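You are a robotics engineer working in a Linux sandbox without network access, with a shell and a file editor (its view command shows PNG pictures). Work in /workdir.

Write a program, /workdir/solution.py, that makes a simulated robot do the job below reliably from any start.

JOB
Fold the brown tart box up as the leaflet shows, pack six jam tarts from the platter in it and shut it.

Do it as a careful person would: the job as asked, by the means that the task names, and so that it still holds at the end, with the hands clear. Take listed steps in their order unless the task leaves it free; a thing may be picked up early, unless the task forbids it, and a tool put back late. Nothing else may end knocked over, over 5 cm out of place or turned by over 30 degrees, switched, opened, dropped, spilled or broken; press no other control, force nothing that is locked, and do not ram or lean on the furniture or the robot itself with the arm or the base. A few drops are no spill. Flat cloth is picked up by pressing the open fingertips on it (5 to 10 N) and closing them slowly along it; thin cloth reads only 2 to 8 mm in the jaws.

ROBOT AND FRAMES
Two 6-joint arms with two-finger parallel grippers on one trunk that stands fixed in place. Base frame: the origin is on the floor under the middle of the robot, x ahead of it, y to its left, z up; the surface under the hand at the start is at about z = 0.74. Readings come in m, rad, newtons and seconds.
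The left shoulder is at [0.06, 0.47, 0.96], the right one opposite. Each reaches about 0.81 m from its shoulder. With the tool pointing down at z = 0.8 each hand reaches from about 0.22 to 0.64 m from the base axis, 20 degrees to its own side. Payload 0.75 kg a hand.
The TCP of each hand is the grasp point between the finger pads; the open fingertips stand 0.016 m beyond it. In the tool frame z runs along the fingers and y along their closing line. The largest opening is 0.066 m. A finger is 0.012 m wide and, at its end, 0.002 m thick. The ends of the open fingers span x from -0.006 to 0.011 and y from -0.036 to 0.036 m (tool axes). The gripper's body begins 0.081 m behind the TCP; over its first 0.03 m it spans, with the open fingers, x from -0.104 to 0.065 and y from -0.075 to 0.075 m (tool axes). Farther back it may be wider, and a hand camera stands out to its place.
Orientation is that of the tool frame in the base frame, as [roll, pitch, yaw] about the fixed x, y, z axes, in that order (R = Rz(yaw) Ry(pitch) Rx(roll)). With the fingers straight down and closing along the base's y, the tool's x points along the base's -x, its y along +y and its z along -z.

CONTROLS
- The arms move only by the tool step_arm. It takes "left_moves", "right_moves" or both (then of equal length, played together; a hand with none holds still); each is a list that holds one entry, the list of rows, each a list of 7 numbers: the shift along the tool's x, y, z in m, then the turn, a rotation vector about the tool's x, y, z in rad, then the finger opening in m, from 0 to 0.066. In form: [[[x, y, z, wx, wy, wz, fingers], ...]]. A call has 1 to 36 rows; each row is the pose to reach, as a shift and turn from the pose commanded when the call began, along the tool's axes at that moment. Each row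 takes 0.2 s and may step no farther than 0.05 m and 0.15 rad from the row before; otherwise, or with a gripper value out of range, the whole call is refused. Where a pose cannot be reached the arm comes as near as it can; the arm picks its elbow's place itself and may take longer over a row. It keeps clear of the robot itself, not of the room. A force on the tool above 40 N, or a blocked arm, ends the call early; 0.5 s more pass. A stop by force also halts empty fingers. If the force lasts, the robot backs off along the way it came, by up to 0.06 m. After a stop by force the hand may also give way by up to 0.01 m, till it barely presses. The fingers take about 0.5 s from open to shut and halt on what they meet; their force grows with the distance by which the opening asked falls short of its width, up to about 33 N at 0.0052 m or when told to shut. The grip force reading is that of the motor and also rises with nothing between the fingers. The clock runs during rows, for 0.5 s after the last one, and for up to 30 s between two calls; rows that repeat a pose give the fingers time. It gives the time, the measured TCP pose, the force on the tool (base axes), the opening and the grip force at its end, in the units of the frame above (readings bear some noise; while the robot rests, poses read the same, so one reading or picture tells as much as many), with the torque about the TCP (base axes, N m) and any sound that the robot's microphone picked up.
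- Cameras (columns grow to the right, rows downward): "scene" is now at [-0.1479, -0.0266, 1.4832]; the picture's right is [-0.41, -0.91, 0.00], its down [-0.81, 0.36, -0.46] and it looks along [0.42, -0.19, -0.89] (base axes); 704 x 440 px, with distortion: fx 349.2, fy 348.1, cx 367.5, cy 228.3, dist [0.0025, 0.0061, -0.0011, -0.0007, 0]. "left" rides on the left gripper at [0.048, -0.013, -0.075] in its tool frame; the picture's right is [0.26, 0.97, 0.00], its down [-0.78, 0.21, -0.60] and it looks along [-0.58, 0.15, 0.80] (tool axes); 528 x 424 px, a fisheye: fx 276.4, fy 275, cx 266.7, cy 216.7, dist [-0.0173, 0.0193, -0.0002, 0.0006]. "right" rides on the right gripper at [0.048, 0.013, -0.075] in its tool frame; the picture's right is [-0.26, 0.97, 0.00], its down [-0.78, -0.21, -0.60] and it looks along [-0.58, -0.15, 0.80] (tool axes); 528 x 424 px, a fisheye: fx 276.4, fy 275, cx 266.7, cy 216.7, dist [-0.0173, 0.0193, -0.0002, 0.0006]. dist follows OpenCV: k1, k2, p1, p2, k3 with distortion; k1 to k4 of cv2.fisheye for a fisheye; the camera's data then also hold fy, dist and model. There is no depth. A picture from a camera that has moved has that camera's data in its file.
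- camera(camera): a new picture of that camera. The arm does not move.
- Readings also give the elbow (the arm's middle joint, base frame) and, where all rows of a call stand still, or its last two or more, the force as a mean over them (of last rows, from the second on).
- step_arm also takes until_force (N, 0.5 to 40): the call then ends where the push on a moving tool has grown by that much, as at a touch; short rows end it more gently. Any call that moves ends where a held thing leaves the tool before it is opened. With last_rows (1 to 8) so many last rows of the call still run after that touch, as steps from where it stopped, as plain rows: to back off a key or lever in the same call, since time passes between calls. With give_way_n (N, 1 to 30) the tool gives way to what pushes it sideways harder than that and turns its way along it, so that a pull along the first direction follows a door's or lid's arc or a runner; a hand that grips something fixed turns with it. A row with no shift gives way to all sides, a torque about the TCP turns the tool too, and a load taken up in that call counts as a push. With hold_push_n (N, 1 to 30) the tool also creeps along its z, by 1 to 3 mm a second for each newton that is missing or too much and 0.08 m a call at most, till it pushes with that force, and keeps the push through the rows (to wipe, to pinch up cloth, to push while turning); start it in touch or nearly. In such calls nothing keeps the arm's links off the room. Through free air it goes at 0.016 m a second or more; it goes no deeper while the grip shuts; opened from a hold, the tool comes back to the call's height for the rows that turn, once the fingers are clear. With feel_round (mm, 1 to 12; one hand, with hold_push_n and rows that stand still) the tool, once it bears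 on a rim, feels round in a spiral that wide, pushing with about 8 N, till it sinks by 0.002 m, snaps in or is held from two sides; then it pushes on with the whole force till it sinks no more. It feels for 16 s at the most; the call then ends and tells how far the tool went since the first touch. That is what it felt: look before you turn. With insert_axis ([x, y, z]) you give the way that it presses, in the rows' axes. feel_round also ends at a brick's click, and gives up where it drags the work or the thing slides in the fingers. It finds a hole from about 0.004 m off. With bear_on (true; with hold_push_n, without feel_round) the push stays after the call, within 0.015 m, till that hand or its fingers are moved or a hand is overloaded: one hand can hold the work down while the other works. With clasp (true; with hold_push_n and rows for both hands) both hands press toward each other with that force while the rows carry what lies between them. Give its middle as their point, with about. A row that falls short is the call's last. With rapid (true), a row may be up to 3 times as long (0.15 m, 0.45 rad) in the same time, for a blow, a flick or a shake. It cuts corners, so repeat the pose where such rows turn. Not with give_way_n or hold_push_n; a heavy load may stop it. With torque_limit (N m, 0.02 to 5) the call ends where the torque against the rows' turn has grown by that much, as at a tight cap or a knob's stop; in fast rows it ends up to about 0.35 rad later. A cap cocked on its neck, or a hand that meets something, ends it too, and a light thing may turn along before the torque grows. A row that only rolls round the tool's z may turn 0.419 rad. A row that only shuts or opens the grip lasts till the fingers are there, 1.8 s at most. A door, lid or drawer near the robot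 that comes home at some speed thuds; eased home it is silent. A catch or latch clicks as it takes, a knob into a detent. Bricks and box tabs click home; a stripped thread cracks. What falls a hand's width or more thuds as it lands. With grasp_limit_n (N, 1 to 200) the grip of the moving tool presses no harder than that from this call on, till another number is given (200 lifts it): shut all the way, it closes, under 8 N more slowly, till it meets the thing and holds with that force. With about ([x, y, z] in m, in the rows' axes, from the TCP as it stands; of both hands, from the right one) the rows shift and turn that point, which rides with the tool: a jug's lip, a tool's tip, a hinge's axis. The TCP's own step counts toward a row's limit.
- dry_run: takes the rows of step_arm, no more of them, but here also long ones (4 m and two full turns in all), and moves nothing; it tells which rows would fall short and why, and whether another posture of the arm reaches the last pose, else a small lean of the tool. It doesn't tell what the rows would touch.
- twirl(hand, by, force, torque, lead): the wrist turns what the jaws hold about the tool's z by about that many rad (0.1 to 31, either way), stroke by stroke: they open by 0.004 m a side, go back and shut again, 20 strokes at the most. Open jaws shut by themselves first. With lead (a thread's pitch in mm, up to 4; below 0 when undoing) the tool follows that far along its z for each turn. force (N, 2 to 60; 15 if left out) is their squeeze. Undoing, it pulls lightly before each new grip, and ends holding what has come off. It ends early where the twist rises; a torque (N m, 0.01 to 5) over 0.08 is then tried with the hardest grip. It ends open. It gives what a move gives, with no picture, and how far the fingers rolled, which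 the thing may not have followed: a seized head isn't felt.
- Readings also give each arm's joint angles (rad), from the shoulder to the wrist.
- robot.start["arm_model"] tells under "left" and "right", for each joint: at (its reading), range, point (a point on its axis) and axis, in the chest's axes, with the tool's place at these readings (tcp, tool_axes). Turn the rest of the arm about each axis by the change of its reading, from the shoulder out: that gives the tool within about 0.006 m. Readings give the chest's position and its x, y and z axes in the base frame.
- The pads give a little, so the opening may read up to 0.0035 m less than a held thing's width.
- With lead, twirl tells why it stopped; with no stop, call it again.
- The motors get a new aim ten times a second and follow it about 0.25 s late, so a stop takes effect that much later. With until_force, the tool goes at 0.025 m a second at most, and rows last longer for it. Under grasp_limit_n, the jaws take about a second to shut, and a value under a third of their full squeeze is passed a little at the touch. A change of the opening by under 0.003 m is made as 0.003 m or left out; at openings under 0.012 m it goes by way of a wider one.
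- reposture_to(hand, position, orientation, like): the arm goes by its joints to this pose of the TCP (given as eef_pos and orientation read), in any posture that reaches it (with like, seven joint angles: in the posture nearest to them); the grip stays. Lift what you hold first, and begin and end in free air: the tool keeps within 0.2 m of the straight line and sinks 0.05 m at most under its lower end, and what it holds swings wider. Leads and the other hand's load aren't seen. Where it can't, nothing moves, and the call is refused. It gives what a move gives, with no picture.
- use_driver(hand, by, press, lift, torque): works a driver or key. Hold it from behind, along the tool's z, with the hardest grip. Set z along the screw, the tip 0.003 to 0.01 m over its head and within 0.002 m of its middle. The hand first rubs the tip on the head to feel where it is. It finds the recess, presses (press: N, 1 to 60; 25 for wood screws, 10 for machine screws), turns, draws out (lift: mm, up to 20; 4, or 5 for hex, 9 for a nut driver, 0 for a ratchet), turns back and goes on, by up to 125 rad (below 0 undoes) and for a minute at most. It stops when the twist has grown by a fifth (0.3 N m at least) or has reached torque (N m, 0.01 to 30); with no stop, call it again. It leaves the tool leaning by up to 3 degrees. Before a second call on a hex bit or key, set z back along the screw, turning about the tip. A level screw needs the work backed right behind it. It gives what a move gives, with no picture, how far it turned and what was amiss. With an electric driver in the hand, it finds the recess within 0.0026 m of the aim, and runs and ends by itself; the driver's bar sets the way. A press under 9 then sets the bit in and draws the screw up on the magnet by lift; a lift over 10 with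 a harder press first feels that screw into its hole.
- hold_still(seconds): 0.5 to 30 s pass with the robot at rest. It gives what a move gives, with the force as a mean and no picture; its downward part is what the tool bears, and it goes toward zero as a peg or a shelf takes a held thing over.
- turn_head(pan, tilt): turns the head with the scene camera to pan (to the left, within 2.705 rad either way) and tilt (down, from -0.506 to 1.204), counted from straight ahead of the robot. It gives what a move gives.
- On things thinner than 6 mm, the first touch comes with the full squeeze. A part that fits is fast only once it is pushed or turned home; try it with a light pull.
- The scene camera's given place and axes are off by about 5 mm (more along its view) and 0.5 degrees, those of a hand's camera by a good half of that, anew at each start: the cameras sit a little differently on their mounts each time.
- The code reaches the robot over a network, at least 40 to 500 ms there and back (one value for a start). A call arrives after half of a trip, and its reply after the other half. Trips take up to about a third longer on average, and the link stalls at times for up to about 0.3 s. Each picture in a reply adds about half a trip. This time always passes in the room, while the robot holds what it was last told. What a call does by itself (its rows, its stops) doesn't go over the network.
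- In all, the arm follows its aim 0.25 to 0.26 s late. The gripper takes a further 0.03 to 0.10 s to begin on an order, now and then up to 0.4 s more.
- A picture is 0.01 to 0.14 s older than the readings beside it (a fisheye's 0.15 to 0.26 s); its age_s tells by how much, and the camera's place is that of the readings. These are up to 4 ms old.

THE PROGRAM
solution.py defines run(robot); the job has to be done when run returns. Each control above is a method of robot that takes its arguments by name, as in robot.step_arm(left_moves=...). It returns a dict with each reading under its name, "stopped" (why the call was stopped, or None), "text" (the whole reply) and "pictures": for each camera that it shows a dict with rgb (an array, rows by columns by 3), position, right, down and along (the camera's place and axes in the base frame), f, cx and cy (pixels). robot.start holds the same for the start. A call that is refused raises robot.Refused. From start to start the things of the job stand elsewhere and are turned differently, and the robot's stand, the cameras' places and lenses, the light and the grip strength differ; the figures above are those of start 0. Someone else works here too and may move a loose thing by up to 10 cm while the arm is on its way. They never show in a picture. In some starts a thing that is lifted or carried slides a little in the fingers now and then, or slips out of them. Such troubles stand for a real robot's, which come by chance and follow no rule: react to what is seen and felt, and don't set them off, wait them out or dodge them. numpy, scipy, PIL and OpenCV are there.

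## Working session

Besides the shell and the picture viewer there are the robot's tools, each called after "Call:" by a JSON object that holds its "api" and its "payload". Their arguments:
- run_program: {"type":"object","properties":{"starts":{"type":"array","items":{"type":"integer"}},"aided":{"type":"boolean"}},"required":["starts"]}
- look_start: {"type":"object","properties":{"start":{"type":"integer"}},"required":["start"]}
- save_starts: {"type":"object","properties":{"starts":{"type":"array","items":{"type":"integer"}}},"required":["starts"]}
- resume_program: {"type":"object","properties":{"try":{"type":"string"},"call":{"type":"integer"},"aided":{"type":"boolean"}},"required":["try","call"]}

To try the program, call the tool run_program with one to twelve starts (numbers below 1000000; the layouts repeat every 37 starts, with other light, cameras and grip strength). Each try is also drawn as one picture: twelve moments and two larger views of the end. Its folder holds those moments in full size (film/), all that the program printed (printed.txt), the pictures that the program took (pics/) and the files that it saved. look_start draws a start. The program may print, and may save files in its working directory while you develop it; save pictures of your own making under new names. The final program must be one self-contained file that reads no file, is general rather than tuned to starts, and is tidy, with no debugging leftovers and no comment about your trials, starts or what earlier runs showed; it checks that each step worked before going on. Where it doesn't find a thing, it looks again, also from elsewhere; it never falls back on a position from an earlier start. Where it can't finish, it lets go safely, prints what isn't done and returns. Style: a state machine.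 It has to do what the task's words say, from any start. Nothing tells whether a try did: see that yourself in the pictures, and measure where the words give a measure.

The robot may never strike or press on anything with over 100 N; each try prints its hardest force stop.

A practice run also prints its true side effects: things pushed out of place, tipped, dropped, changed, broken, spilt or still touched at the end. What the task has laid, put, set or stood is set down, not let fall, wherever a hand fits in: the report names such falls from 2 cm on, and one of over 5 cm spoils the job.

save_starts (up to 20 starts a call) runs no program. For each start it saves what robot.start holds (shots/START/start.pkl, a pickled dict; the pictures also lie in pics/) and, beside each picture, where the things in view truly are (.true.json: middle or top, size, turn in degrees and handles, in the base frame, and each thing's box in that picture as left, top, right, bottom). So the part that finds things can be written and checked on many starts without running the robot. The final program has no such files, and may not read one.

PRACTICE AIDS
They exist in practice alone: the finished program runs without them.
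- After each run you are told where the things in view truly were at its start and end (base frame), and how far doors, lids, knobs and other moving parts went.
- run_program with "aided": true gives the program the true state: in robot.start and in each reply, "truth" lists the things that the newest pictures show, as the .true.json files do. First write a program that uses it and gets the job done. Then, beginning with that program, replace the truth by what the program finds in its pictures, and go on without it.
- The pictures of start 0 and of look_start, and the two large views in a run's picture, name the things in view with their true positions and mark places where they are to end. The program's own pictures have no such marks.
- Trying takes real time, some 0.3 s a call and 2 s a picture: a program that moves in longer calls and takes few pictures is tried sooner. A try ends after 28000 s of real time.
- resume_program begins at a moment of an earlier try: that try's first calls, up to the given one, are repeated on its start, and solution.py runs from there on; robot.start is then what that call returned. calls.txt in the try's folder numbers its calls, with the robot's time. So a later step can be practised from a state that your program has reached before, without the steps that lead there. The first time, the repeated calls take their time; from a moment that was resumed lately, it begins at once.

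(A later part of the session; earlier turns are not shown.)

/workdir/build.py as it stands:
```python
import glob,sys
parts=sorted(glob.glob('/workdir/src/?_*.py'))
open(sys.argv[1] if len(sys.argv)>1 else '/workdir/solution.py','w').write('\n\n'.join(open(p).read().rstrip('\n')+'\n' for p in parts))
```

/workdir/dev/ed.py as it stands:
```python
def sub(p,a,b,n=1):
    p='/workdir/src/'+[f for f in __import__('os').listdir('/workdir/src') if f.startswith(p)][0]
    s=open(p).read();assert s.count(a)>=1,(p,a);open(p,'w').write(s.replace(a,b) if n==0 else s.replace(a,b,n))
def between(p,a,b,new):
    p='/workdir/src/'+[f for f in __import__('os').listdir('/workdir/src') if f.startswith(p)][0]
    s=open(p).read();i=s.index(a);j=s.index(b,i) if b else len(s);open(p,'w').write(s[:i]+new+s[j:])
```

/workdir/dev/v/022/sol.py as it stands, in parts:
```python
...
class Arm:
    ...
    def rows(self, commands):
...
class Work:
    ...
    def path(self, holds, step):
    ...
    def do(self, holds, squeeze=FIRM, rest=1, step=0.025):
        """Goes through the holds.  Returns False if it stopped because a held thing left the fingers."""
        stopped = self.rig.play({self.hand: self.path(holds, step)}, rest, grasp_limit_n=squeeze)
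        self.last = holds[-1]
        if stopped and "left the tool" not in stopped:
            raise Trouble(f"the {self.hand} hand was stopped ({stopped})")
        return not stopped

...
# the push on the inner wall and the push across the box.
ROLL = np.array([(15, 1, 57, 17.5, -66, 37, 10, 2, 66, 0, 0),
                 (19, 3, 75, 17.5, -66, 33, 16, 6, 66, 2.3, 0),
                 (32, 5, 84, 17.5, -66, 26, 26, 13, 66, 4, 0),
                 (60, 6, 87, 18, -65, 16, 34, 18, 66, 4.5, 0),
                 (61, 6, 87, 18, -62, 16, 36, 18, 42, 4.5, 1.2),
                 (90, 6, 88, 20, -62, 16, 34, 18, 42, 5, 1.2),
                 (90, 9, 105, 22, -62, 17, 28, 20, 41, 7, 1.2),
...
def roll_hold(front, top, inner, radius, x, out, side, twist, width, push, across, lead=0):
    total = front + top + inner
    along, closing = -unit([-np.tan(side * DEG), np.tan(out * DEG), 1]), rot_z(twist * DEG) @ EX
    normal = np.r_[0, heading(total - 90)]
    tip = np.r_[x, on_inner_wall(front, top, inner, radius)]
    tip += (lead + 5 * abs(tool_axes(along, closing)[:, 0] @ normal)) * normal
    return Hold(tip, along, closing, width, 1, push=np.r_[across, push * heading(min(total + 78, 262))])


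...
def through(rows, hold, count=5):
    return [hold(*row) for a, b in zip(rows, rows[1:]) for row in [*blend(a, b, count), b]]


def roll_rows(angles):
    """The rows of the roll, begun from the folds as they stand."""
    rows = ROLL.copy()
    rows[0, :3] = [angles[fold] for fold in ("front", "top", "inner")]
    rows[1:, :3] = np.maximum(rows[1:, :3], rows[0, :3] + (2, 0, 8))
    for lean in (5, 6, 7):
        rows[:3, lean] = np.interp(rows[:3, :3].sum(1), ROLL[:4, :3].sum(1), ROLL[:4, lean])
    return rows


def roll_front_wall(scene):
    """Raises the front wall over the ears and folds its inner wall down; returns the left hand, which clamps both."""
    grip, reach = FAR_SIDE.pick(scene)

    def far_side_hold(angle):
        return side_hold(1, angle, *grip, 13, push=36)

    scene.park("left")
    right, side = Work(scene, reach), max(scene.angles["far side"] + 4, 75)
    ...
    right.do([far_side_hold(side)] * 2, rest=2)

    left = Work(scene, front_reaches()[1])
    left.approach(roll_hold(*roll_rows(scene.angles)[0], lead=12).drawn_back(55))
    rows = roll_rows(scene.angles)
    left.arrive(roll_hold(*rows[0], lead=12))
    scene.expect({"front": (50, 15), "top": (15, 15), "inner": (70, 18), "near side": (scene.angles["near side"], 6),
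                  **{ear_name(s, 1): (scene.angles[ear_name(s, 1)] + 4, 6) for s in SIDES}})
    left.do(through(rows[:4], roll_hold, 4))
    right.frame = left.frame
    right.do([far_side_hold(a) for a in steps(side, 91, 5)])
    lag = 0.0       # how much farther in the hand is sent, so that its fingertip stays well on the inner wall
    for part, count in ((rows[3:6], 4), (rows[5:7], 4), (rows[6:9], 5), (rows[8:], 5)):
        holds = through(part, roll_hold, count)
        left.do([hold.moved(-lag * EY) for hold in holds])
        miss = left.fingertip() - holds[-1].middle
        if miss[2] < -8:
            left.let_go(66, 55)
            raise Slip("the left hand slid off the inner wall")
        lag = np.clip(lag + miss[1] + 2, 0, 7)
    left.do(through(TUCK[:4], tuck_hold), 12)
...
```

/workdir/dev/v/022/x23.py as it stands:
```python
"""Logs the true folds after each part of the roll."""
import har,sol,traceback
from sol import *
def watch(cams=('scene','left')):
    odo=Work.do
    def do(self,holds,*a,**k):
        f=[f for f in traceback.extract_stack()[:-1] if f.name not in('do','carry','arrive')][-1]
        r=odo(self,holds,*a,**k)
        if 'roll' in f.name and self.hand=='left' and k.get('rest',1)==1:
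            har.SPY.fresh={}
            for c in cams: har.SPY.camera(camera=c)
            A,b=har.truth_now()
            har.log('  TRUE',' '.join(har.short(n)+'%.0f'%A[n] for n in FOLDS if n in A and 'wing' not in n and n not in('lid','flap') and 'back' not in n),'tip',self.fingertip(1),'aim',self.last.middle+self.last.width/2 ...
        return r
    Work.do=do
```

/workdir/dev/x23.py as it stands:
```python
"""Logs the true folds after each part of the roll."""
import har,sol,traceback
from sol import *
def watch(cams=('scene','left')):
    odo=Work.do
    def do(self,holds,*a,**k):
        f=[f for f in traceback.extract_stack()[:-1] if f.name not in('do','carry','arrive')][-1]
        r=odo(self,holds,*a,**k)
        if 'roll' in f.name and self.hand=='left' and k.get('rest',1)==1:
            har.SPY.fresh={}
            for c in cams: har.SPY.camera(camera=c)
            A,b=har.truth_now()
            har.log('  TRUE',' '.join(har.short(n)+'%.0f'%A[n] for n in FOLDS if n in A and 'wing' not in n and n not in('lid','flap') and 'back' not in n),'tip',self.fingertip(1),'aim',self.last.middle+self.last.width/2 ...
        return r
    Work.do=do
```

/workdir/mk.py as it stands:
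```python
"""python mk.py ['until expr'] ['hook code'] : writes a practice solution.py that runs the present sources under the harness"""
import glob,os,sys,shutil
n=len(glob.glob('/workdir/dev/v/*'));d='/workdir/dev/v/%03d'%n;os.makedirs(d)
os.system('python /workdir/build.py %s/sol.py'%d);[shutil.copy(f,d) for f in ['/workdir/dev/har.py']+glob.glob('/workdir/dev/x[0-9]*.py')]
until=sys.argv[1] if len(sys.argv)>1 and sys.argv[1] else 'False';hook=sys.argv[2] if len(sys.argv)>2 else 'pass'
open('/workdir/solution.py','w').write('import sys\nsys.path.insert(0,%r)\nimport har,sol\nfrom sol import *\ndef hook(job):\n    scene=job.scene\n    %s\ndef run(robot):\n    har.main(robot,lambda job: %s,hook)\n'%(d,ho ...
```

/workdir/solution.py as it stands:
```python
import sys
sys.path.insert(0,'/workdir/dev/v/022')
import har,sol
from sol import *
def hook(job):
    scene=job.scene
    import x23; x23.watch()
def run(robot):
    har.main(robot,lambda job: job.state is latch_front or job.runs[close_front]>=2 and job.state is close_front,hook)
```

Call:
{"api": "run_program", "payload": {"starts": [94,91,106,110], "aided": true}}

```text
start 94: the program ran to its end; ended at 773 s after 439 calls; force stops 0; side effects: tart box front is still touched; tart box inner is still touched; picture: runs/166_start94/film.png
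truly, at the start (base frame, m): brown tart box middle [0.407, -0.183, 0.741], turned 149.0 degrees; jam tart middle [0.454, 0.107, 0.761], turned -79.0 degrees; brown tart box inside top [0.407, -0.184, 0.743], turned 149.0 degrees; jam tart middle [0.381, 0.154, 0.761], turned -102.0 degrees; jam tart middle [0.356, 0.273, 0.761], turned -77.0 degrees; jam tart middle [0.306, 0.206, 0.761], turned -89.0 degrees; jam tart middle [0.426, 0.229, 0.761], turned -119.0 degrees; jam tart middle [0.504, 0.177, 0.761], turned -42.0 degrees; brown tart box right front ear middle [0.37, -0.015, 0.741], turned to 0.0 degrees (shut 90.0, open 0.0); brown tart box right side middle [0.306, -0.123, 0.741], turned to 0.0 degrees (shut 90.0, open 0.0); brown tart box front wall middle [0.47, -0.077, 0.741], turned to -0.0 degrees (shut 90.0, open 0.0); brown tart box wall top middle [0.483, -0.055, 0.741], turned to 0.0 degrees (shut 90.0, open 0.0); brown tart box inner wall middle [0.495, -0.034, 0.741], turned to 0.0 degrees (shut 90.0, open 0.0); brown tart box right back ear middle [0.244, -0.228, 0.741], turned to 0.0 degrees (shut 90.0, open 0.0); platter middle [0.405, 0.191, 0.745], turned -123.0 degrees; brown tart box back wall middle [0.345, -0.289, 0.741], turned to -0.0 degrees (shut 90.0, open 0.0)
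truly, at the end (base frame, m): brown tart box middle [0.407, -0.189, 0.747], turned 172.0 degrees; jam tart middle [0.454, 0.107, 0.761], turned -79.0 degrees; brown tart box inside top [0.407, -0.191, 0.748], turned 172.0 degrees; jam tart middle [0.381, 0.154, 0.761], turned -102.0 degrees; jam tart middle [0.306, 0.206, 0.761], turned -89.0 degrees; jam tart middle [0.426, 0.229, 0.761], turned -119.0 degrees; jam tart middle [0.504, 0.177, 0.761], turned -42.0 degrees; brown tart box left back ear middle [0.465, -0.296, 0.773], turned to 88.9 degrees (shut 90.0, open 0.0); brown tart box wall top middle [0.42, -0.09, 0.787], turned to 53.9 degrees (shut 90.0, open 0.0); brown tart box inner wall middle [0.42, -0.094, 0.768], turned to 123.5 degrees (shut 90.0, open 0.0); brown tart box front wall middle [0.421, -0.088, 0.763], turned to 90.7 degrees (shut 90.0, open 0.0); brown tart box left side middle [0.502, -0.201, 0.768], turned to 90.9 degrees (shut 90.0, open 0.0); brown tart box right side middle [0.312, -0.175, 0.768], turned to 90.5 degrees (shut 90.0, open 0.0); brown tart box back wall middle [0.391, -0.309, 0.762], turned to 23.8 degrees (shut 90.0, open 0.0); brown tart box left front ear middle [0.489, -0.1, 0.763], turned to 90.0 degrees (shut 90.0, open 0.0); brown tart box left lid wing middle [0.484, -0.432, 0.813], turned to 0.6 degrees (shut 90.0, open 0.0)
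truly, parts that move: brown tart box right front ear turns from 90 (shut) to 0 (open) degrees: 0 at the start, 0 to 90 on the way, 90 at the end; brown tart box right side turns from 90 (shut) to 0 (open) degrees: 0 at the start, -0.1 to 128.8 on the way, 90.5 at the end; brown tart box front wall turns from 90 (shut) to 0 (open) degrees: -0 at the start, -0 to 90.7 on the way, 90.7 at the end; brown tart box wall top turns from 90 (shut) to 0 (open) degrees: 0 at the start, 0 to 53.9 on the way, 53.9 at the end; brown tart box inner wall turns from 90 (shut) to 0 (open) degrees: 0 at the start, 0 to 136.3 on the way, 123.5 at the end; brown tart box right back ear turns from 90 (shut) to 0 (open) degrees: 0 at the start, 0 to 164.7 on the way, 88.1 at the end; brown tart box back wall turns from 90 (shut) to 0 (open) degrees: -0 at the start, -2.4 to 24.8 on the way, 23.8 at the end; brown tart box left front ear turns from 90 (shut) to 0 (open) degrees: -0 at the start, -1.3 to 90.1 on the way, 90 at the end
Trying again, as the left hand slid off the inner wall.

start 91: the program ran to its end; ended at 647 s after 462 calls; force stops 1, the hardest at 40 N; side effects: none; picture: runs/166_start91/film.png
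truly, at the start (base frame, m): brown tart box middle [0.438, -0.087, 0.741], turned 179.0 degrees; jam tart middle [0.363, 0.246, 0.761], turned 160.0 degrees; brown tart box inside top [0.438, -0.089, 0.743], turned 179.0 degrees; jam tart middle [0.557, 0.246, 0.761], turned 162.0 degrees; jam tart middle [0.482, 0.208, 0.761], turned 120.0 degrees; jam tart middle [0.524, 0.322, 0.761], turned 150.0 degrees; jam tart middle [0.441, 0.285, 0.761], turned 137.0 degrees; jam tart middle [0.398, 0.167, 0.761], turned -163.0 degrees; brown tart box right side middle [0.32, -0.085, 0.741], turned to 0.0 degrees (shut 90.0, open 0.0); brown tart box right front ear middle [0.322, 0.04, 0.741], turned to 0.0 degrees (shut 90.0, open 0.0); platter middle [0.461, 0.245, 0.745], turned 116.0 degrees; brown tart box right back ear middle [0.318, -0.208, 0.741], turned to 0.0 degrees (shut 90.0, open 0.0); brown tart box front wall middle [0.44, 0.036, 0.741], turned to -0.0 degrees (shut 90.0, open 0.0); brown tart box wall top middle [0.44, 0.061, 0.741], turned to 0.0 degrees (shut 90.0, open 0.0); brown tart box inner wall middle [0.441, 0.085, 0.741], turned to 0.0 degrees (shut 90.0, open 0.0); brown tart box back wall middle [0.436, -0.21, 0.741], turned to -0.0 degrees (shut 90.0, open 0.0)
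truly, at the end (base frame, m): brown tart box middle [0.411, -0.195, 0.741], turned 171.0 degrees; jam tart middle [0.363, 0.246, 0.761], turned 160.0 degrees; brown tart box inside top [0.411, -0.197, 0.743], turned 171.0 degrees; jam tart middle [0.482, 0.208, 0.761], turned 120.0 degrees; jam tart middle [0.524, 0.322, 0.761], turned 150.0 degrees; jam tart middle [0.441, 0.285, 0.761], turned 137.0 degrees; jam tart middle [0.398, 0.167, 0.761], turned -163.0 degrees; brown tart box left back ear middle [0.476, -0.306, 0.77], turned to 86.8 degrees (shut 90.0, open 0.0); brown tart box left side middle [0.514, -0.211, 0.762], turned to 70.3 degrees (shut 90.0, open 0.0); brown tart box right front ear middle [0.348, -0.074, 0.77], turned to 64.0 degrees (shut 90.0, open 0.0); brown tart box back wall middle [0.393, -0.315, 0.75], turned to 23.2 degrees (shut 90.0, open 0.0); brown tart box left lid wing middle [0.483, -0.443, 0.795], turned to 0.0 degrees (shut 90.0, open 0.0); brown tart box inner wall middle [0.434, -0.046, 0.782], turned to 59.1 degrees (shut 90.0, open 0.0); brown tart box left front ear middle [0.508, -0.098, 0.77], turned to 62.8 degrees (shut 90.0, open 0.0); brown tart box wall top middle [0.433, -0.052, 0.76], turned to 0.0 degrees (shut 90.0, open 0.0); brown tart box lid middle [0.376, -0.424, 0.793], turned to -2.0 degrees (shut 90.0, open 0.0)
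truly, parts that move: brown tart box right side turns from 90 (shut) to 0 (open) degrees: 0 at the start, 0 to 134.4 on the way, 71.2 at the end; brown tart box right front ear turns from 90 (shut) to 0 (open) degrees: 0 at the start, -0.5 to 81.2 on the way, 64 at the end; brown tart box right back ear turns from 90 (shut) to 0 (open) degrees: 0 at the start, -0.1 to 164.5 on the way, 85.6 at the end; brown tart box front wall turns from 90 (shut) to 0 (open) degrees: -0 at the start, -0 to 49.1 on the way, 22.8 at the end; brown tart box wall top turns from 90 (shut) to 0 (open) degrees: 0 at the start, -0.1 to 13.6 on the way, 0 at the end; brown tart box inner wall turns from 90 (shut) to 0 (open) degrees: 0 at the start, 0 to 97.6 on the way, 59.1 at the end; brown tart box back wall turns from 90 (shut) to 0 (open) degrees: -0 at the start, -2.6 to 25 on the way, 23.2 at the end; brown tart box left side turns from 90 (shut) to 0 (open) degrees: 0 at the start, -0.1 to 135.5 on the way, 70.3 at the end
Trying again, as the right hand was stopped (stopped in row 4 (right hand): the force on the tool passed its limit at 40 N (the readings are from after the stop); the commanded pose is now the measured one).
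Trying again, as the left hand slid off the inner wall.
Trying again, as the left hand slid off the inner wall.

start 106: the program ran to its end; ended at 681 s after 432 calls; force stops 0; side effects: tart box front is still touched; tart box inner is still touched; picture: runs/166_start106/film.png
truly, at the start (base frame, m): brown tart box middle [0.312, -0.268, 0.741], turned 149.0 degrees; jam tart middle [0.442, 0.234, 0.761], turned 19.0 degrees; brown tart box inside top [0.311, -0.27, 0.743], turned 149.0 degrees; jam tart middle [0.325, 0.19, 0.761], turned -21.0 degrees; jam tart middle [0.366, 0.274, 0.761], turned 55.0 degrees; jam tart middle [0.364, 0.074, 0.761], turned 9.0 degrees; jam tart middle [0.291, 0.114, 0.761], turned 21.0 degrees; jam tart middle [0.406, 0.155, 0.761], turned -4.0 degrees; platter middle [0.365, 0.174, 0.745], turned -26.0 degrees; brown tart box right front ear middle [0.275, -0.1, 0.741], turned to 0.0 degrees (shut 90.0, open 0.0); brown tart box inner wall middle [0.4, -0.12, 0.741], turned to 0.0 degrees (shut 90.0, open 0.0); brown tart box wall top middle [0.388, -0.141, 0.741], turned to 0.0 degrees (shut 90.0, open 0.0); brown tart box front wall middle [0.375, -0.162, 0.741], turned to -0.0 degrees (shut 90.0, open 0.0); brown tart box right side middle [0.21, -0.208, 0.741], turned to 0.0 degrees (shut 90.0, open 0.0); brown tart box left front ear middle [0.477, -0.221, 0.741], turned to -0.0 degrees (shut 90.0, open 0.0); brown tart box left side middle [0.413, -0.329, 0.741], turned to 0.0 degrees (shut 90.0, open 0.0)
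truly, at the end (base frame, m): brown tart box middle [0.381, -0.191, 0.745], turned 168.0 degrees; jam tart middle [0.442, 0.234, 0.761], turned 19.0 degrees; brown tart box inside top [0.38, -0.193, 0.746], turned 168.0 degrees; jam tart middle [0.325, 0.19, 0.761], turned -21.0 degrees; jam tart middle [0.364, 0.074, 0.761], turned 9.0 degrees; jam tart middle [0.291, 0.114, 0.761], turned 21.0 degrees; brown tart box left back ear middle [0.429, -0.304, 0.769], turned to 85.1 degrees (shut 90.0, open 0.0); brown tart box inner wall middle [0.402, -0.097, 0.767], turned to 120.6 degrees (shut 90.0, open 0.0); brown tart box wall top middle [0.402, -0.094, 0.786], turned to 58.6 degrees (shut 90.0, open 0.0); brown tart box front wall middle [0.403, -0.092, 0.763], turned to 90.6 degrees (shut 90.0, open 0.0); brown tart box left side middle [0.475, -0.211, 0.767], turned to 91.0 degrees (shut 90.0, open 0.0); brown tart box right side middle [0.286, -0.17, 0.767], turned to 88.7 degrees (shut 90.0, open 0.0); brown tart box back wall middle [0.355, -0.31, 0.758], turned to 23.5 degrees (shut 90.0, open 0.0); brown tart box left lid wing middle [0.437, -0.441, 0.807], turned to 0.8 degrees (shut 90.0, open 0.0); brown tart box right back ear middle [0.288, -0.272, 0.77], turned to 85.9 degrees (shut 90.0, open 0.0); brown tart box lid middle [0.331, -0.415, 0.805], turned to -1.8 degrees (shut 90.0, open 0.0)
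truly, parts that move: brown tart box right front ear turns from 90 (shut) to 0 (open) degrees: 0 at the start, 0 to 90 on the way, 90 at the end; brown tart box inner wall turns from 90 (shut) to 0 (open) degrees: 0 at the start, 0 to 129.1 on the way, 120.6 at the end; brown tart box wall top turns from 90 (shut) to 0 (open) degrees: 0 at the start, 0 to 58.6 on the way, 58.6 at the end; brown tart box front wall turns from 90 (shut) to 0 (open) degrees: -0 at the start, -0 to 90.7 on the way, 90.6 at the end; brown tart box right side turns from 90 (shut) to 0 (open) degrees: 0 at the start, -0.1 to 130.7 on the way, 88.7 at the end; brown tart box left front ear turns from 90 (shut) to 0 (open) degrees: -0 at the start, -1.4 to 90.1 on the way, 89.9 at the end; brown tart box left side turns from 90 (shut) to 0 (open) degrees: 0 at the start, -0.1 to 135.9 on the way, 91 at the end; brown tart box left back ear turns from 90 (shut) to 0 (open) degrees: 0 at the start, -1.6 to 164.8 on the way, 85.1 at the end
Trying again, as the left hand slid off the inner wall.

start 110: the program ran to its end; ended at 611 s after 396 calls; force stops 0; side effects: none; picture: runs/166_start110/film.png
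truly, at the start (base frame, m): brown tart box middle [0.422, -0.278, 0.741], turned 157.0 degrees; jam tart middle [0.467, 0.056, 0.761], turned -54.0 degrees; brown tart box inside top [0.421, -0.28, 0.743], turned 157.0 degrees; jam tart middle [0.378, 0.035, 0.761], turned -40.0 degrees; jam tart middle [0.44, 0.14, 0.761], turned -70.0 degrees; jam tart middle [0.531, 0.164, 0.761], turned 6.0 degrees; jam tart middle [0.36, 0.116, 0.761], turned -28.0 degrees; jam tart middle [0.55, 0.08, 0.761], turned -30.0 degrees; brown tart box right side middle [0.313, -0.233, 0.741], turned to 0.0 degrees (shut 90.0, open 0.0); brown tart box right front ear middle [0.361, -0.117, 0.741], turned to 0.0 degrees (shut 90.0, open 0.0); brown tart box front wall middle [0.469, -0.164, 0.741], turned to -0.0 degrees (shut 90.0, open 0.0); brown tart box wall top middle [0.479, -0.141, 0.741], turned to 0.0 degrees (shut 90.0, open 0.0); brown tart box inner wall middle [0.488, -0.119, 0.741], turned to 0.0 degrees (shut 90.0, open 0.0); brown tart box right back ear middle [0.266, -0.346, 0.741], turned to 0.0 degrees (shut 90.0, open 0.0); brown tart box back wall middle [0.374, -0.392, 0.741], turned to -0.0 degrees (shut 90.0, open 0.0); brown tart box left side middle [0.531, -0.324, 0.741], turned to 0.0 degrees (shut 90.0, open 0.0)
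truly, at the end (base frame, m): brown tart box middle [0.408, -0.208, 0.741], turned 167.0 degrees; jam tart middle [0.467, 0.056, 0.761], turned -54.0 degrees; brown tart box inside top [0.408, -0.209, 0.743], turned 167.0 degrees; jam tart middle [0.378, 0.035, 0.761], turned -40.0 degrees; jam tart middle [0.44, 0.14, 0.761], turned -70.0 degrees; jam tart middle [0.531, 0.164, 0.761], turned 6.0 degrees; jam tart middle [0.36, 0.116, 0.761], turned -28.0 degrees; jam tart middle [0.55, 0.08, 0.761], turned -30.0 degrees; brown tart box left back ear middle [0.464, -0.323, 0.77], turned to 86.7 degrees (shut 90.0, open 0.0); brown tart box left side middle [0.509, -0.232, 0.762], turned to 71.0 degrees (shut 90.0, open 0.0); brown tart box back wall middle [0.38, -0.326, 0.75], turned to 24.2 degrees (shut 90.0, open 0.0); brown tart box left lid wing middle [0.46, -0.459, 0.797], turned to 0.4 degrees (shut 90.0, open 0.0); brown tart box left front ear middle [0.513, -0.118, 0.77], turned to 61.3 degrees (shut 90.0, open 0.0); brown tart box lid middle [0.355, -0.432, 0.796], turned to -1.6 degrees (shut 90.0, open 0.0); brown tart box right back ear middle [0.306, -0.286, 0.77], turned to 86.2 degrees (shut 90.0, open 0.0); brown tart box front wall middle [0.436, -0.09, 0.751], turned to 25.1 degrees (shut 90.0, open 0.0)
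truly, parts that move: brown tart box right side turns from 90 (shut) to 0 (open) degrees: 0 at the start, -0.1 to 134.5 on the way, 69.6 at the end; brown tart box right front ear turns from 90 (shut) to 0 (open) degrees: 0 at the start, -0.3 to 88.1 on the way, 62.9 at the end; brown tart box front wall turns from 90 (shut) to 0 (open) degrees: -0 at the start, -0 to 52.3 on the way, 25.1 at the end; brown tart box wall top turns from 90 (shut) to 0 (open) degrees: 0 at the start, -0.1 to 13.3 on the way, -0.1 at the end; brown tart box inner wall turns from 90 (shut) to 0 (open) degrees: 0 at the start, 0 to 114.7 on the way, 62.1 at the end; brown tart box right back ear turns from 90 (shut) to 0 (open) degrees: 0 at the start, 0 to 166.8 on the way, 86.2 at the end; brown tart box back wall turns from 90 (shut) to 0 (open) degrees: -0 at the start, -2.4 to 25.4 on the way, 24.2 at the end; brown tart box left side turns from 90 (shut) to 0 (open) degrees: 0 at the start, 0 to 135.9 on the way, 71 at the end
Trying again, as the left hand slid off the inner wall.
Trying again, as the left hand can't work there.
```

```bash
cd /workdir; for r in 94 91 106 110; do echo == $r; sed -n '/> roll_front_wall/,$p' runs/166_start$r/log.txt | grep -E "fit sl|do l|PRINT|==|TRUE" | awk '/fit sl/{if(p)next;p=1} !/fit sl/{p=0} {print}' | sed 's/roll_front_wall//; s/bac[0-9/]* //' | cut -c1-175 | head -34; done
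```

```text
== 94
 363  654.9   fit sl [98. 88.] at [ 409.6 -188.    -8.5] err [-3.4  3.  -0.5]  fro14/14 top2/5 inn58/54 fs70/74 ffe57/60 fbe90/89 ns69 nfe63/64 nbe89/88
 364  658.2     do l  2252 miss [-1.6 -0.7 -1.4] w 65.8/66 sq 0 F [-2.  2.  2.]
 366  658.2   TRUE fro14 top5 inn54 fs74 ffe60 ns70 nfe64 tip [-67.7 171.4  24.3] aim [-66.  172.2  25.7] [ 3.4 -3.   0.5  0. ]
 371  668.6     do l  2255 miss [ 1.3  1.9 -0.8] w 66.0/66 sq 0 F [-1.  6.  3.]
 373  668.6   TRUE fro49 top11 inn88 fs74 ffe74 ns70 nfe74 tip [-63.7 112.6  53.5] aim [-65.  110.6  54.5] [ 3.4 -3.   0.5  0. ]
 375  674.8     do l  2261 miss [-2.9  1.4 -6.3] w 42.5/42 sq 0 F [-4.  6.  2.]
 377  674.8   TRUE fro24 top4 inn55 fs90 ffe85 ns89 nfe82 tip [-64.6  82.2  47.5] aim [-62.   80.8  53.8] [ 3.4 -4.   0.5  0. ]
 378  678.0     do l  2261 miss [-5.   1.1 -8.3] w 42.5/41 sq 1 F [-4.  5.  2.]
 380  678.0   TRUE fro24 top4 inn55 fs90 ffe85 ns83 nfe68 tip [-66.3  76.3  38.9] aim [-62.  75.  47.] [ 3.4 -4.   0.5  0. ]
 381  681.9     do l let_go 1387 miss [0.6 0.8 0.7] w 65.5/66 sq 0 F [ 2. -5. -2.]
 381  681.9 PRINT Trying again, as the left hand slid off the inner wall.
 386  689.9 == break_creases
 386  689.9 == close_front
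 398  715.1   fit sl [97. 90.] at [ 404.5 -189.2   -8. ] err [-3.5  3.8  0. ]  fro25/24 top1/4 inn56/55 fs71/74 ffe61/60 fbe89/89 ns71 nfe65/64 nbe88/88
 399  718.5     do l  2252 miss [0.3 0.7 0.9] w 65.5/66 sq 0 F [-1.  2.  2.]
 401  718.5   TRUE fro24 top4 inn55 fs74 ffe60 ns70 nfe64 tip [-66.  168.1  37.8] aim [-66.  167.3  36.9] [ 3.5 -3.8 -0.   0. ]
 404  726.4     do l  2255 miss [ 0.3  1.5 -1. ] w 65.8/66 sq 1 F [-2.  6.  3.]
 406  726.4   TRUE fro60 top10 inn80 fs74 ffe79 ns67 nfe78 tip [-64.8 112.1  53.5] aim [-65.  110.6  54.5] [ 3.5 -3.8  1.   0. ]
 408  732.6     do l  2261 miss [-0.8  1.2 -2.3] w 42.7/42 sq 2 F [-5.  8.  5.]
 410  732.6   TRUE fro73 top12 inn96 fs91 ffe89 ns92 nfe89 tip [-62.6  82.1  51.7] aim [-62.   80.8  53.8] [ 3.5 -4.8  1.   0. ]
 411  735.7     do l  2261 miss [-1.   0.2 -1.4] w 42.6/41 sq 2 F [-4.  5.  5.]
 413  735.7   TRUE fro74 top12 inn105 fs91 ffe89 ns90 nfe89 tip [-62.3  75.8  45.9] aim [-62.   75.2  47. ] [ 3.5 -4.8  1.   0. ]
 414  741.5     do l  2261 miss [1.1 0.6 1.6] w 65.0/66 sq 1 F [ 2. -3.  3.]
 416  741.5   TRUE fro68 top12 inn104 fs91 ffe88 ns86 nfe87 tip [-61.4  76.9  46.4] aim [-62.   75.9  44.9] [ 3.5 -4.8  1.   0. ]
 417  747.3     do l  2261 miss [-1.5  1.7 -2.2] w 32.9/34 sq 4 F [-1.  3.  1.]
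 419  747.3   TRUE fro75 top12 inn113 fs91 ffe89 ns89 nfe88 tip [-63.3  78.8  39.8] aim [-62.   76.7  42.3] [ 3.5 -3.8  1.   0. ]
 420  753.4     do l  2267 miss [ 2.3 -8.7 10.7] w 28.0/10 sq 9 F [ 1. -1.  9.]
 422  753.4   TRUE fro84 top9 inn123 fs91 ffe89 ns90 nfe89 tip [-59.8  76.8  34.1] aim [-62.   94.5  22.2] [ 4.5 -5.8 -0.   0. ]
 423  755.8     do l  2269 miss [ 0.2 -4.8  1.6] w 17.8/0 sq 3 F [ 2. -1.  2.]
 425  755.8   TRUE fro90 top14 inn136 fs90 ffe90 ns89 nfe90 tip [-61.8  85.6  28.2] aim [-62.   94.5  26.2] [ 3.5 -2.8 -0.   0. ]
 426  758.8     do l  2272 miss [-1.  -1.1  1.3] w 13.4/0 sq 25 F [ 3. -6.  4.]
 428  758.8   TRUE fro91 top28 inn133 fs91 ffe90 ns90 nfe90 tip [-63.   91.6  27.6] aim [-62.   94.5  26.2] [ 2.5 -0.8 -0.   0. ]
 429  761.8     do l  2272 miss [-1.  -0.2  1.3] w 12.4/0 sq 22 F [ 2. -5.  3.]
 431  761.8   TRUE fro91 top32 inn132 fs91 ffe90 ns90 nfe90 tip [-63.   92.9  27.6] aim [-62.   94.5  26.2] [ 2.5 -0.8 -0.   0. ]
== 91
 402  566.6   fit sl [98. 97.] at [ 423.7 -190.4   -9.6] err [1.7 2.6 0.4]  fro13/13 inn58/58 fs70/74 ffe59/62 fbe87/87 ns71 nfe64/64 nbe85
 403  568.5     do l  2252 miss [-0.5  1.8 -1.9] w 65.7/66 sq 0 F [-2.  1.  2.]
 405  568.5   TRUE fro13 top1 inn58 fs74 ffe62 ns71 nfe64 tip [-66.6 174.7  21.9] aim [-66.  172.8  23.9] [-1.7 -3.6 -0.4  0. ]
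 410  576.8     do l  2255 miss [-1.   2.3 -2.7] w 65.9/66 sq 1 F [-2.  7.  4.]
 412  576.8   TRUE fro44 top8 inn98 fs74 ffe71 ns71 nfe74 tip [-66.  113.   51.6] aim [-65.  110.6  54.5] [-1.7 -3.6  0.6  0. ]
 414  581.6     do l  2261 miss [-5.4  1.7 -8.2] w 42.0/42 sq 1 F [-4.  6.  2.]
 416  581.6   TRUE fro18 top-0 inn59 fs90 ffe82 ns85 nfe66 tip [-67.3  82.4  45.5] aim [-62.   80.8  53.8] [-1.7 -3.6  0.6  0. ]
 417  584.6     do l let_go 1387 miss [-2.7 -1.   0.7] w 65.9/66 sq 0 F [ 3. -5. -1.]
 417  584.6 PRINT Trying again, as the left hand slid off the inner wall.
 422  591.6 == break_creases
 422  591.6 == close_front
 436  614.6   fit sl [98. 97.] at [ 419.2 -191.8   -9.5] err [2.2 3.2 0.5]  fro18/18 inn58/59 fs70/74 ffe64/63 fbe87/87 ns71 nfe64/64 nbe85/86
 437  616.9     do l  2252 miss [-3.6  0.4  0.8] w 65.9/66 sq 0 F [-3.  2.  1.]
 439  616.9   TRUE fro18 top-0 inn59 fs74 ffe63 ns71 nfe64 tip [-69.6 171.   30.7] aim [-66.  170.7  29.8] [-2.2 -3.2 -0.5  0. ]
 444  625.3     do l  2255 miss [ 1.3  0.8 -1.1] w 65.9/66 sq 1 F [-2.  7.  3.]
 446  625.3   TRUE fro49 top7 inn93 fs74 ffe74 ns70 nfe74 tip [-63.8 111.5  53.4] aim [-65.  110.6  54.5] [-2.2 -3.2  0.5  0. ]
 448  630.2     do l  2261 miss [-2.9  2.1 -5.6] w 41.6/42 sq 0 F [-4.  5.  2.]
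 450  630.2   TRUE fro23 top0 inn59 fs91 ffe85 ns89 nfe81 tip [-65.   82.7  48.2] aim [-62.   80.8  53.8] [-1.2 -4.2  0.5  0. ]
 451  632.3     do l  2261 miss [-4.1  1.1 -7.3] w 41.6/41 sq 0 F [-5.  6.  2.]
 453  632.3   TRUE fro23 top0 inn59 fs91 ffe85 ns85 nfe71 tip [-65.8  75.4  39.7] aim [-62.   74.3  47. ] [-1.2 -4.2  0.5  0. ]
 454  637.0     do l  2261 miss [-3.   3.6 -9.3] w 65.3/66 sq 0 F [ 3. -4. -2.]
 456  637.0   TRUE fro23 top0 inn59 fs91 ffe85 ns71 nfe64 tip [-65.1  78.4  34.8] aim [-62.   75.   44.9] [-1.2 -4.2  0.5  0. ]
 457  639.8     do l let_go 1387 miss [-0.3  1.1 -2.2] w 65.3/66 sq 0 F [ 3. -4. -2.]
 457  639.8 PRINT Trying again, as the left hand slid off the inner wall.
 462  646.8 == break_creases
 462  646.8 == close_front
== 106
 361  581.9   fit sl [99. 93.] at [ 392.1 -187.5  -13.3] err [ 6.1  2.5 -0.3]  fro15/14 top1/3 inn57/55 fs69/74* ffe62/62 fbe86/85 ns70 nfe66/64 nbe87
 362  584.7     do l  2252 miss [-1.6  0.9 -1.9] w 65.6/66 sq 0 F [-1.  2.  1.]
 364  584.7   TRUE fro14 top3 inn55 fs74 ffe62 nfe64 tip [-67.8 173.5  23.4] aim [-66.  172.5  25.3] [-6.1 -2.5  0.3  0. ]
 369  593.6     do l  2255 miss [ 1.3  1.6 -1.3] w 65.8/66 sq 1 F [-3.  7.  4.]
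 371  593.6   TRUE fro48 top10 inn92 fs74 ffe74 ns70 nfe76 tip [-63.8 112.2  53.1] aim [-65.  110.6  54.5] [-6.1 -2.5  0.3  0. ]
 373  598.9     do l  2261 miss [-3.   2.8 -5.7] w 42.0/42 sq 0 F [-5.  7.  3.]
 375  598.9   TRUE fro23 top2 inn57 fs90 ffe84 ns90 nfe83 tip [-65.   83.4  48.1] aim [-62.   80.8  53.8] [-5.1 -4.5  0.3  0. ]
 376  601.3     do l  2261 miss [-5.1  0.3 -8.8] w 42.0/41 sq 0 F [-5.  5.  2.]
 378  601.3   TRUE fro22 top2 inn57 fs90 ffe84 ns82 nfe66 tip [-66.6  74.1  38.3] aim [-62.   73.7  47. ] [-5.1 -4.5  0.3  0. ]
 379  604.5     do l let_go 1387 miss [ 0.3  0.4 -1. ] w 66.0/66 sq 0 F [ 3. -4. -2.]
 379  604.5 PRINT Trying again, as the left hand slid off the inner wall.
 384  611.8 == break_creases
 384  611.8 == close_front
 398  637.0   fit sl [100.  93.] at [ 386.9 -188.   -12.1] err [ 5.9  2.  -0.1]  fro23/22 inn57/57 fs71/74 ffe63/63 fbe85/85 ns71 nfe65/64 nbe86
 399  639.6     do l  2252 miss [-0.1  0.8  0.5] w 66.0/66 sq 0 F [-2.  3.  1.]
 401  639.6   TRUE fro22 top2 inn57 fs74 ffe63 nfe64 tip [-66.1 169.   35.7] aim [-66.  168.1  35.3] [-5.9 -2.   0.1  0. ]
 406  648.5     do l  2255 miss [ 0.7  3.1 -2. ] w 66.0/66 sq 0 F [-3.  8.  4.]
 408  648.5   TRUE fro62 top8 inn83 fs74 ffe79 ns68 nfe79 tip [-64.4 113.8  52.5] aim [-65.  110.6  54.5] [-5.9 -3.   0.1  0. ]
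 410  653.8     do l  2261 miss [-2.   0.3  0.4] w 42.9/42 sq 2 F [-6.  9.  8.]
 412  653.8   TRUE fro91 top9 inn82 fs91 ffe90 ns91 nfe90 tip [-63.7  81.2  54.5] aim [-62.   80.8  53.8] [-5.9 -5.   1.1  0. ]
 413  656.2     do l  2261 miss [-2.1 -2.8  1.1] w 40.3/41 sq 2 F [-5.  5.  7.]
 415  656.2   TRUE fro90 top10 inn101 fs91 ffe90 ns91 nfe90 tip [-64.4  73.   48.2] aim [-62.   76.1  47. ] [-5.9 -5.   1.1  0. ]
 416  661.4     do l  2261 miss [-1.  -1.6  3.7] w 65.6/66 sq 1 F [ 2. -3.  2.]
 418  661.4   TRUE fro79 top10 inn101 fs91 ffe89 ns82 nfe87 tip [-63.2  76.7  48.8] aim [-62.   78.1  44.9] [-5.9 -5.   1.1  0. ]
 419  666.4     do l  2261 miss [-2.6 -4.1  1.1] w 34.3/34 sq 1 F [-3.  4.  6.]
 421  666.4   TRUE fro83 top10 inn107 fs91 ns84 nfe88 tip [-64.7  74.7  43.6] aim [-62.   78.9  42.3] [-5.9 -4.   0.1  0. ]
 422  671.8     do l  2267 miss [-0.8 -6.3  4.4] w 14.3/10 sq 11 F [-2.  2.  6.]
 424  671.8   TRUE fro91 top33 inn129 fs91 ffe90 ns88 nfe90 tip [-62.9  86.   26.8] aim [-62.   94.5  22.2] [-5.9 -4.   0.1  0. ]
 425  675.0     do l  2269 miss [-2.5 -3.  -3.1] w 10.6/0 sq 26 F [-0.  0.  5.]
 427  675.0   TRUE fro91 top46 inn126 fs91 ffe90 ns88 nfe90 tip [-64.5  91.1  23.1] aim [-62.   94.5  26.2] [-5.9 -3.   0.1  0. ]
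 428  677.2     do l  2272 miss [-2.3 -2.2 -3.6] w 9.0/0 sq 26 F [-1.  2.  5.]
 430  677.2   TRUE fro91 top53 inn123 fs91 ffe90 ns89 nfe90 tip [-64.4  92.7  22.6] aim [-62.   94.5  26.2] [-5.9 -3.   0.1  0. ]
 432  681.2 == latch_front
== 110
 360  559.2   fit sl [98. 83.] at [ 413.6 -206.   -14.3] err [ 0.6 -0.  -0.3]  fro13/13 inn58/58 fs70/75 ffe60/61 fbe88/87 ns69 nfe64/63 nbe87
 361  562.0     do l  2252 miss [-2.3 -0.6 -1.2] w 65.9/66 sq 0 F [-3.  2.  2.]
 363  562.0   TRUE fro13 top1 inn58 fs75 ffe61 nfe63 tip [-68.4 172.5  22.7] aim [-66.  172.8  24.2] [-0.6  0.   0.3  0. ]
 368  571.1     do l  2255 miss [-0.4  2.5 -2.5] w 65.9/66 sq 0 F [-4.  8.  5.]
 370  571.1   TRUE fro52 top7 inn94 fs75 ns69 nfe80 tip [-65.4 113.1  51.8] aim [-65.  110.6  54.5] [-0.6  0.   0.3  0. ]
 372  576.4     do l  2261 miss [-3.1  4.1 -5.9] w 42.5/42 sq 2 F [-8. 10.  5.]
 374  576.4   TRUE fro48 top9 inn115 fs91 ns91 nfe88 tip [-64.8  84.8  48. ] aim [-62.   80.8  53.8] [ 0.4 -3.   1.3  0. ]
 375  578.8     do l  2261 miss [-6.4  0.6 -9. ] w 42.1/41 sq 0 F [-6.  6.  2.]
 377  578.8   TRUE fro25 top-0 inn62 fs91 ns83 nfe69 tip [-67.8  73.2  38. ] aim [-62.   72.3  47. ] [ 0.4 -3.   1.3  0. ]
 378  582.0     do l let_go 1387 miss [-0.9 -0.9  0.6] w 65.9/66 sq 0 F [ 4. -5. -2.]
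 378  582.0 PRINT Trying again, as the left hand slid off the inner wall.
 383  589.4 == break_creases
 383  589.4 == close_front
 392  605.7 PRINT Trying again, as the left hand can't work there.
 396  610.3 == break_creases
 396  610.3 == close_front
```

```bash
cd /workdir && for r in 94 91 106 110; do f=$(ls runs/166_start$r/ck/*close_front* | head -1); t=$(basename $f | cut -d_ -f2); echo $r $(basename $f) $(awk -v t=$t '$2>t-0.25 && $2<t+0.25' runs/166_start$r/calls.txt | tr '\n' ';'); done; grep -n "can't work" -B12 runs/166_start110/log.txt | cut -c1-170 | tail -14
cat >> dev/x23.py <<'EOF'
def vary(**cols):
    names='front top inner radius x out side twist width push across'.split()
    for k,v in cols.items(): sol.ROLL[:len(v),names.index(k)]=v
EOF
python mk.py "job.state is latch_front or job.runs[close_front]>=1" "import x23; x23.watch(); x23.vary(radius=[10,10,10,11,11,15])"
```

```text
94 0350_629.8_close_front.pkl 348 629.8 s step_arm;
91 0391_548.1_close_front.pkl 389 548.1 s step_arm;390 548.2 s camera;391 548.3 s camera;
106 0348_559.6_close_front.pkl 346 559.6 s step_arm;347 559.7 s camera;
110 0347_537.4_close_front.pkl 345 537.4 s step_arm;346 537.5 s camera;
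266- 375  578.8     do l roll_front_wall 2261 miss [-6.4  0.6 -9. ] w 42.1/41 sq 0 F [-6.  6.  2.]
267- 377  578.8   TRUE fro25 top-0 inn62 fs91 ns83 nfe69 tip [-67.8  73.2  38. ] aim [-62.   72.3  47. ] [ 0.4 -3.   1.3  0. ]
268- 378  582.0     do l let_go 1387 miss [-0.9 -0.9  0.6] w 65.9/66 sq 0 F [ 4. -5. -2.]
269- 378  582.0 PRINT Trying again, as the left hand slid off the inner wall.
270- 383  589.4   fit s [91.] at [ 409.2 -207.6  -13.2] err [ 0.2  0.4 -0.2]  fro27 top8/-0* inn64/62 bac25/24 fs70/71 ffe62/61 fbe87/87 ns70/70 nfe66/63 nbe87/86
271- 383  589.4 == break_creases
272- 383  589.4 == close_front
273- 383  589.4  > roll_front_wall
274- 387  597.2   fit sr [98. 65.] at [ 409.6 -207.7  -12.9] err [0.6 0.3 0.1]  fro25/25 top4 inn59 bac25/24 fs69/71 ffe62/61 fbe87/87 ns70 nfe65 nbe87/86
275- 388  600.4     do r roll_front_wall 2245 miss [-0.7 -0.5 -0.7] w 25.9/26 sq 0 F [0. 0. 1.]
276- 391  604.3     do r clamp 1374 miss [ 0.2  0.1 -0.1] w 1.8/0 sq 33 F [1. 0. 5.]
277- 392  605.7     do r roll_front_wall 2247 miss [ 0.3 -0.2 -0.2] w 1.8/0 sq 33 F [-1. -0. 22.]
278: 392  605.7 PRINT Trying again, as the left hand can't work there.
/workdir/dev/v/023
```

Call:
{"api": "resume_program", "payload": {"try": "166_start91", "call": 391, "aided": true}}

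```text
start 91: the program ran to its end; ended at 596 s after 36 calls; force stops 1, the hardest at 40 N; side effects: none; picture: runs/167_start91/film.png
truly, at the start (base frame, m): brown tart box middle [0.438, -0.087, 0.741], turned 179.0 degrees; jam tart middle [0.363, 0.246, 0.761], turned 160.0 degrees; brown tart box inside top [0.438, -0.089, 0.743], turned 179.0 degrees; jam tart middle [0.557, 0.246, 0.761], turned 162.0 degrees; jam tart middle [0.482, 0.208, 0.761], turned 120.0 degrees; jam tart middle [0.524, 0.322, 0.761], turned 150.0 degrees; jam tart middle [0.441, 0.285, 0.761], turned 137.0 degrees; jam tart middle [0.398, 0.167, 0.761], turned -163.0 degrees; brown tart box right side middle [0.32, -0.085, 0.741], turned to 0.0 degrees (shut 90.0, open 0.0); brown tart box right front ear middle [0.322, 0.04, 0.741], turned to 0.0 degrees (shut 90.0, open 0.0); platter middle [0.461, 0.245, 0.745], turned 116.0 degrees; brown tart box right back ear middle [0.318, -0.208, 0.741], turned to 0.0 degrees (shut 90.0, open 0.0); brown tart box front wall middle [0.44, 0.036, 0.741], turned to -0.0 degrees (shut 90.0, open 0.0); brown tart box wall top middle [0.44, 0.061, 0.741], turned to 0.0 degrees (shut 90.0, open 0.0); brown tart box inner wall middle [0.441, 0.085, 0.741], turned to 0.0 degrees (shut 90.0, open 0.0); brown tart box back wall middle [0.436, -0.21, 0.741], turned to -0.0 degrees (shut 90.0, open 0.0)
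truly, at the end (base frame, m): brown tart box middle [0.416, -0.197, 0.741], turned 171.0 degrees; jam tart middle [0.363, 0.246, 0.761], turned 160.0 degrees; brown tart box inside top [0.416, -0.199, 0.743], turned 171.0 degrees; jam tart middle [0.557, 0.246, 0.761], turned 162.0 degrees; jam tart middle [0.441, 0.285, 0.761], turned 137.0 degrees; jam tart middle [0.398, 0.167, 0.761], turned -163.0 degrees; brown tart box left back ear middle [0.481, -0.308, 0.77], turned to 86.8 degrees (shut 90.0, open 0.0); brown tart box left side middle [0.519, -0.213, 0.762], turned to 70.3 degrees (shut 90.0, open 0.0); brown tart box back wall middle [0.398, -0.317, 0.75], turned to 24.0 degrees (shut 90.0, open 0.0); brown tart box right front ear middle [0.353, -0.076, 0.77], turned to 64.0 degrees (shut 90.0, open 0.0); brown tart box left lid wing middle [0.488, -0.444, 0.797], turned to 0.0 degrees (shut 90.0, open 0.0); brown tart box right side middle [0.314, -0.181, 0.762], turned to 71.2 degrees (shut 90.0, open 0.0); brown tart box left front ear middle [0.513, -0.1, 0.77], turned to 62.8 degrees (shut 90.0, open 0.0); brown tart box lid middle [0.381, -0.425, 0.795], turned to -1.8 degrees (shut 90.0, open 0.0); brown tart box inner wall middle [0.439, -0.049, 0.781], turned to 61.1 degrees (shut 90.0, open 0.0); brown tart box right back ear middle [0.321, -0.284, 0.77], turned to 85.4 degrees (shut 90.0, open 0.0)
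truly, parts that move: brown tart box right side turns from 90 (shut) to 0 (open) degrees: 0 at the start, 0 to 134.4 on the way, 71.2 at the end; brown tart box right front ear turns from 90 (shut) to 0 (open) degrees: 0 at the start, -0.5 to 87.5 on the way, 64 at the end; brown tart box right back ear turns from 90 (shut) to 0 (open) degrees: 0 at the start, -0.1 to 164.5 on the way, 85.4 at the end; brown tart box front wall turns from 90 (shut) to 0 (open) degrees: -0 at the start, -0 to 49.4 on the way, 22.4 at the end; brown tart box wall top turns from 90 (shut) to 0 (open) degrees: 0 at the start, 0 to 13.6 on the way, -0 at the end; brown tart box inner wall turns from 90 (shut) to 0 (open) degrees: 0 at the start, 0 to 114.4 on the way, 61.1 at the end; brown tart box back wall turns from 90 (shut) to 0 (open) degrees: -0 at the start, -2.6 to 25 on the way, 24 at the end; brown tart box left side turns from 90 (shut) to 0 (open) degrees: 0 at the start, -0.1 to 135.5 on the way, 70.3 at the end
Trying again, as the left hand slid off the inner wall.
```

```bash
cd /workdir; cat > t/rl.sh <<'EOF'
#!/bin/bash
for d in "$@"; do echo == $d; sed -n '/> roll_front_wall/,$p' $d/log.txt | grep -E "do l|PRINT|TRUE|Error" | sed 's/roll_front_wall//' | awk '/do l/{m=$0; sub(/.*miss/,"miss",m); next} /TRUE/{t=$0; sub(/ *[0-9]+ +[0-9.]+ +TRUE/,"",t); sub(/aim.*/,"",t); print t, m; next} {print}' | cut -c1-170 | head -${N:-12}; done
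EOF
chmod +x t/rl.sh; t/rl.sh runs/167_*; sed -n '/^class Stage/,/^def /p' src/j_placing.py
```

```text
== runs/167_start91
 fro13 top1 inn58 fs74 ffe62 ns71 nfe64 tip [-66.7 169.4  15.7]  miss [-0.5 -1.1 -1.1] w 65.7/66 sq 0 F [-2.  2.  1.]
 fro49 top7 inn92 fs74 ffe74 ns70 nfe73 tip [-62.8 121.6  48. ]  miss [ 2.3  4.6 -3.1] w 65.9/66 sq 0 F [-2.  8.  3.]
 fro43 top9 inn114 fs90 ffe87 ns91 nfe88 tip [-64.5  87.8  48.5]  miss [-2.8  1.9 -5.8] w 42.8/42 sq 1 F [-6.  9.  4.]
 fro23 top-0 inn61 fs90 ffe85 ns83 nfe68 tip [-67.2  76.7  38.4]  miss [-5.8  1.9 -8.7] w 42.4/41 sq 0 F [-4.  5.  1.]
 422  588.7 PRINT Trying again, as the left hand slid off the inner wall.
class Stage:
    """Pieces of work that share a place of the box, and the place where the arms do them best, if there is one."""

    def __init__(self, reaches, place=None, leeway=1.0, lid_rises=False):
        self.reaches, self.leeway = reaches, leeway
        self.nearest = (SHOULDER_PLATE.centre + SHOULDER_PLATE.half)[0] * lid_rises
        self.place = place and np.array([place[0], place[1], place[2] * DEG])

    def choose(self, scene, reaches, thorough=False):
        """The nearest place to the best one that the box can be brought to and that suits some work."""
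        start, room, obstacles, reaches = scene.estimate.place, room_for_box(scene), scene.obstacles, list(reaches)
        best = start.copy() if self.place is None else self.place.copy()
        on_the_way = min(room(start), 0.008) - 0.002
        for spare, grid in ((0.012, 0.015), (0.004, 0.015), (0.002, 0.006))[:2 + thorough]:
            turns = np.arange(-0.72, 0.72, 6 * grid) if standing_sides(scene) else [start[2] - best[2]]
            shifts = np.arange(-0.15, 0.151, grid), np.arange(-0.15, 0.151, 0.015)
            places = best + list(itertools.product(*shifts, turns))
            places = places[np.argsort(apart(places, best))]
            for place in places[apart(places, best) < apart(places[0], best) + 0.15]:
                if room(place, self.nearest) < 0.003 + 1.25 * spare:
                    continue
                failed = next((r for r in reaches if not r.posture(table_frame(place), obstacles, spare=spare)), None)
                if failed:
                    reaches.sort(key=lambda reach: reach is not failed)
                elif all(room(start + (place - start) * t) > on_the_way for t in (0.2, 0.4, 0.6, 0.8)):
                    return place
        return None

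    def take_up(self, scene, whole):
        """Brings the box to the best place for the whole stage, pushing things a little aside if it has to."""
        target = self.choose(scene, whole)
        best = scene.frame if self.place is None else table_frame(self.place)
        for name in PUSHES:
            if target is None and name not in scene.pushed and gap_to(getattr(scene, name), best, scene.angles) < 0.06:
                push_aside(scene, name)
                target = self.choose(scene, whole)
        scene.stage, scene.cramped = self, target is None
        if target is not None and (apart(scene.estimate.place, target) > self.leeway or not suits(scene, whole, 0.004)):
            move_box(scene, target)

    def make_room(self, scene, *needed):
        """Sees to it that the box stands where the next piece of work can be done, and if it can be the rest."""
        whole, needed = self.reaches + list(needed), needed or self.reaches
        if scene.stage is not self:
            self.take_up(scene, whole)
        for attempt in range(3):
            gap = min(gap_to(thing, scene.frame, scene.angles) for thing in scene.things)
            if suits(scene, needed) and (attempt or gap > 0.009 or any(map(scene.holds, scene.tarts))):
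                return
            target = None if scene.cramped else self.choose(scene, whole)
            scene.cramped = target is None
            target = self.choose(scene, needed, thorough=True) if scene.cramped else target
            if target is None or apart(target, scene.estimate.place) < 0.005 and suits(scene, needed):
                break
            move_box(scene, target)
        if not suits(scene, needed):
            raise Trouble("there is no room to work on the box")


def sliding(hold, start, target):
```

```bash
cd /workdir && cp -r src /tmp/src_165 && cp -r src dev/src_165 && python - <<'EOF'
import sys;sys.path.insert(0,'/workdir/dev')
from ed import *
between('l','ROLL = np.array([','                 (90, 6, 88, 20','''ROLL = np.array([(15, 1, 57, 4, -66, 37, 3, 2, 66, 0, 0),
                 (30, 3, 62, 2, -66, 33, 12, 6, 66, 3, 0),
                 (55, 5, 66, 1, -66, 26, 24, 13, 66, 5, 0),
                 (78, 6, 68, 2, -65, 18, 32, 18, 66, 6, 0),
                 (68, 6, 78, 13, -65, 16, 34, 18, 66, 4.5, 0),
                 (69, 6, 78, 13, -62, 16, 36, 18, 42, 4.5, 1.2),
''')
sub('l','min(total + 78, 262)','min(total + 45 + 2 * radius, 262)')
sub('l','rows[0, :3] + (2, 0, 8)','rows[0, :3] + (2, 0, 4)')
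sub('l','''    left.do(through(rows[:4], roll_hold, 4))
''','''    for k in range(4):
        left.do(through(rows[k:k + 2], roll_hold, 4))
''')
sub('l','((rows[3:6], 4), (rows[5:7], 4), (rows[6:9], 5), (rows[8:], 5))','((rows[4:6], 4), (rows[5:7], 4), (rows[6:8], 4), (rows[7:10], 5), (rows[9:], 5))')
EOF
python mk.py "job.state is latch_front or job.runs[close_front]>=1" "import x23; x23.watch()"
```

```text
/workdir/dev/v/024
```

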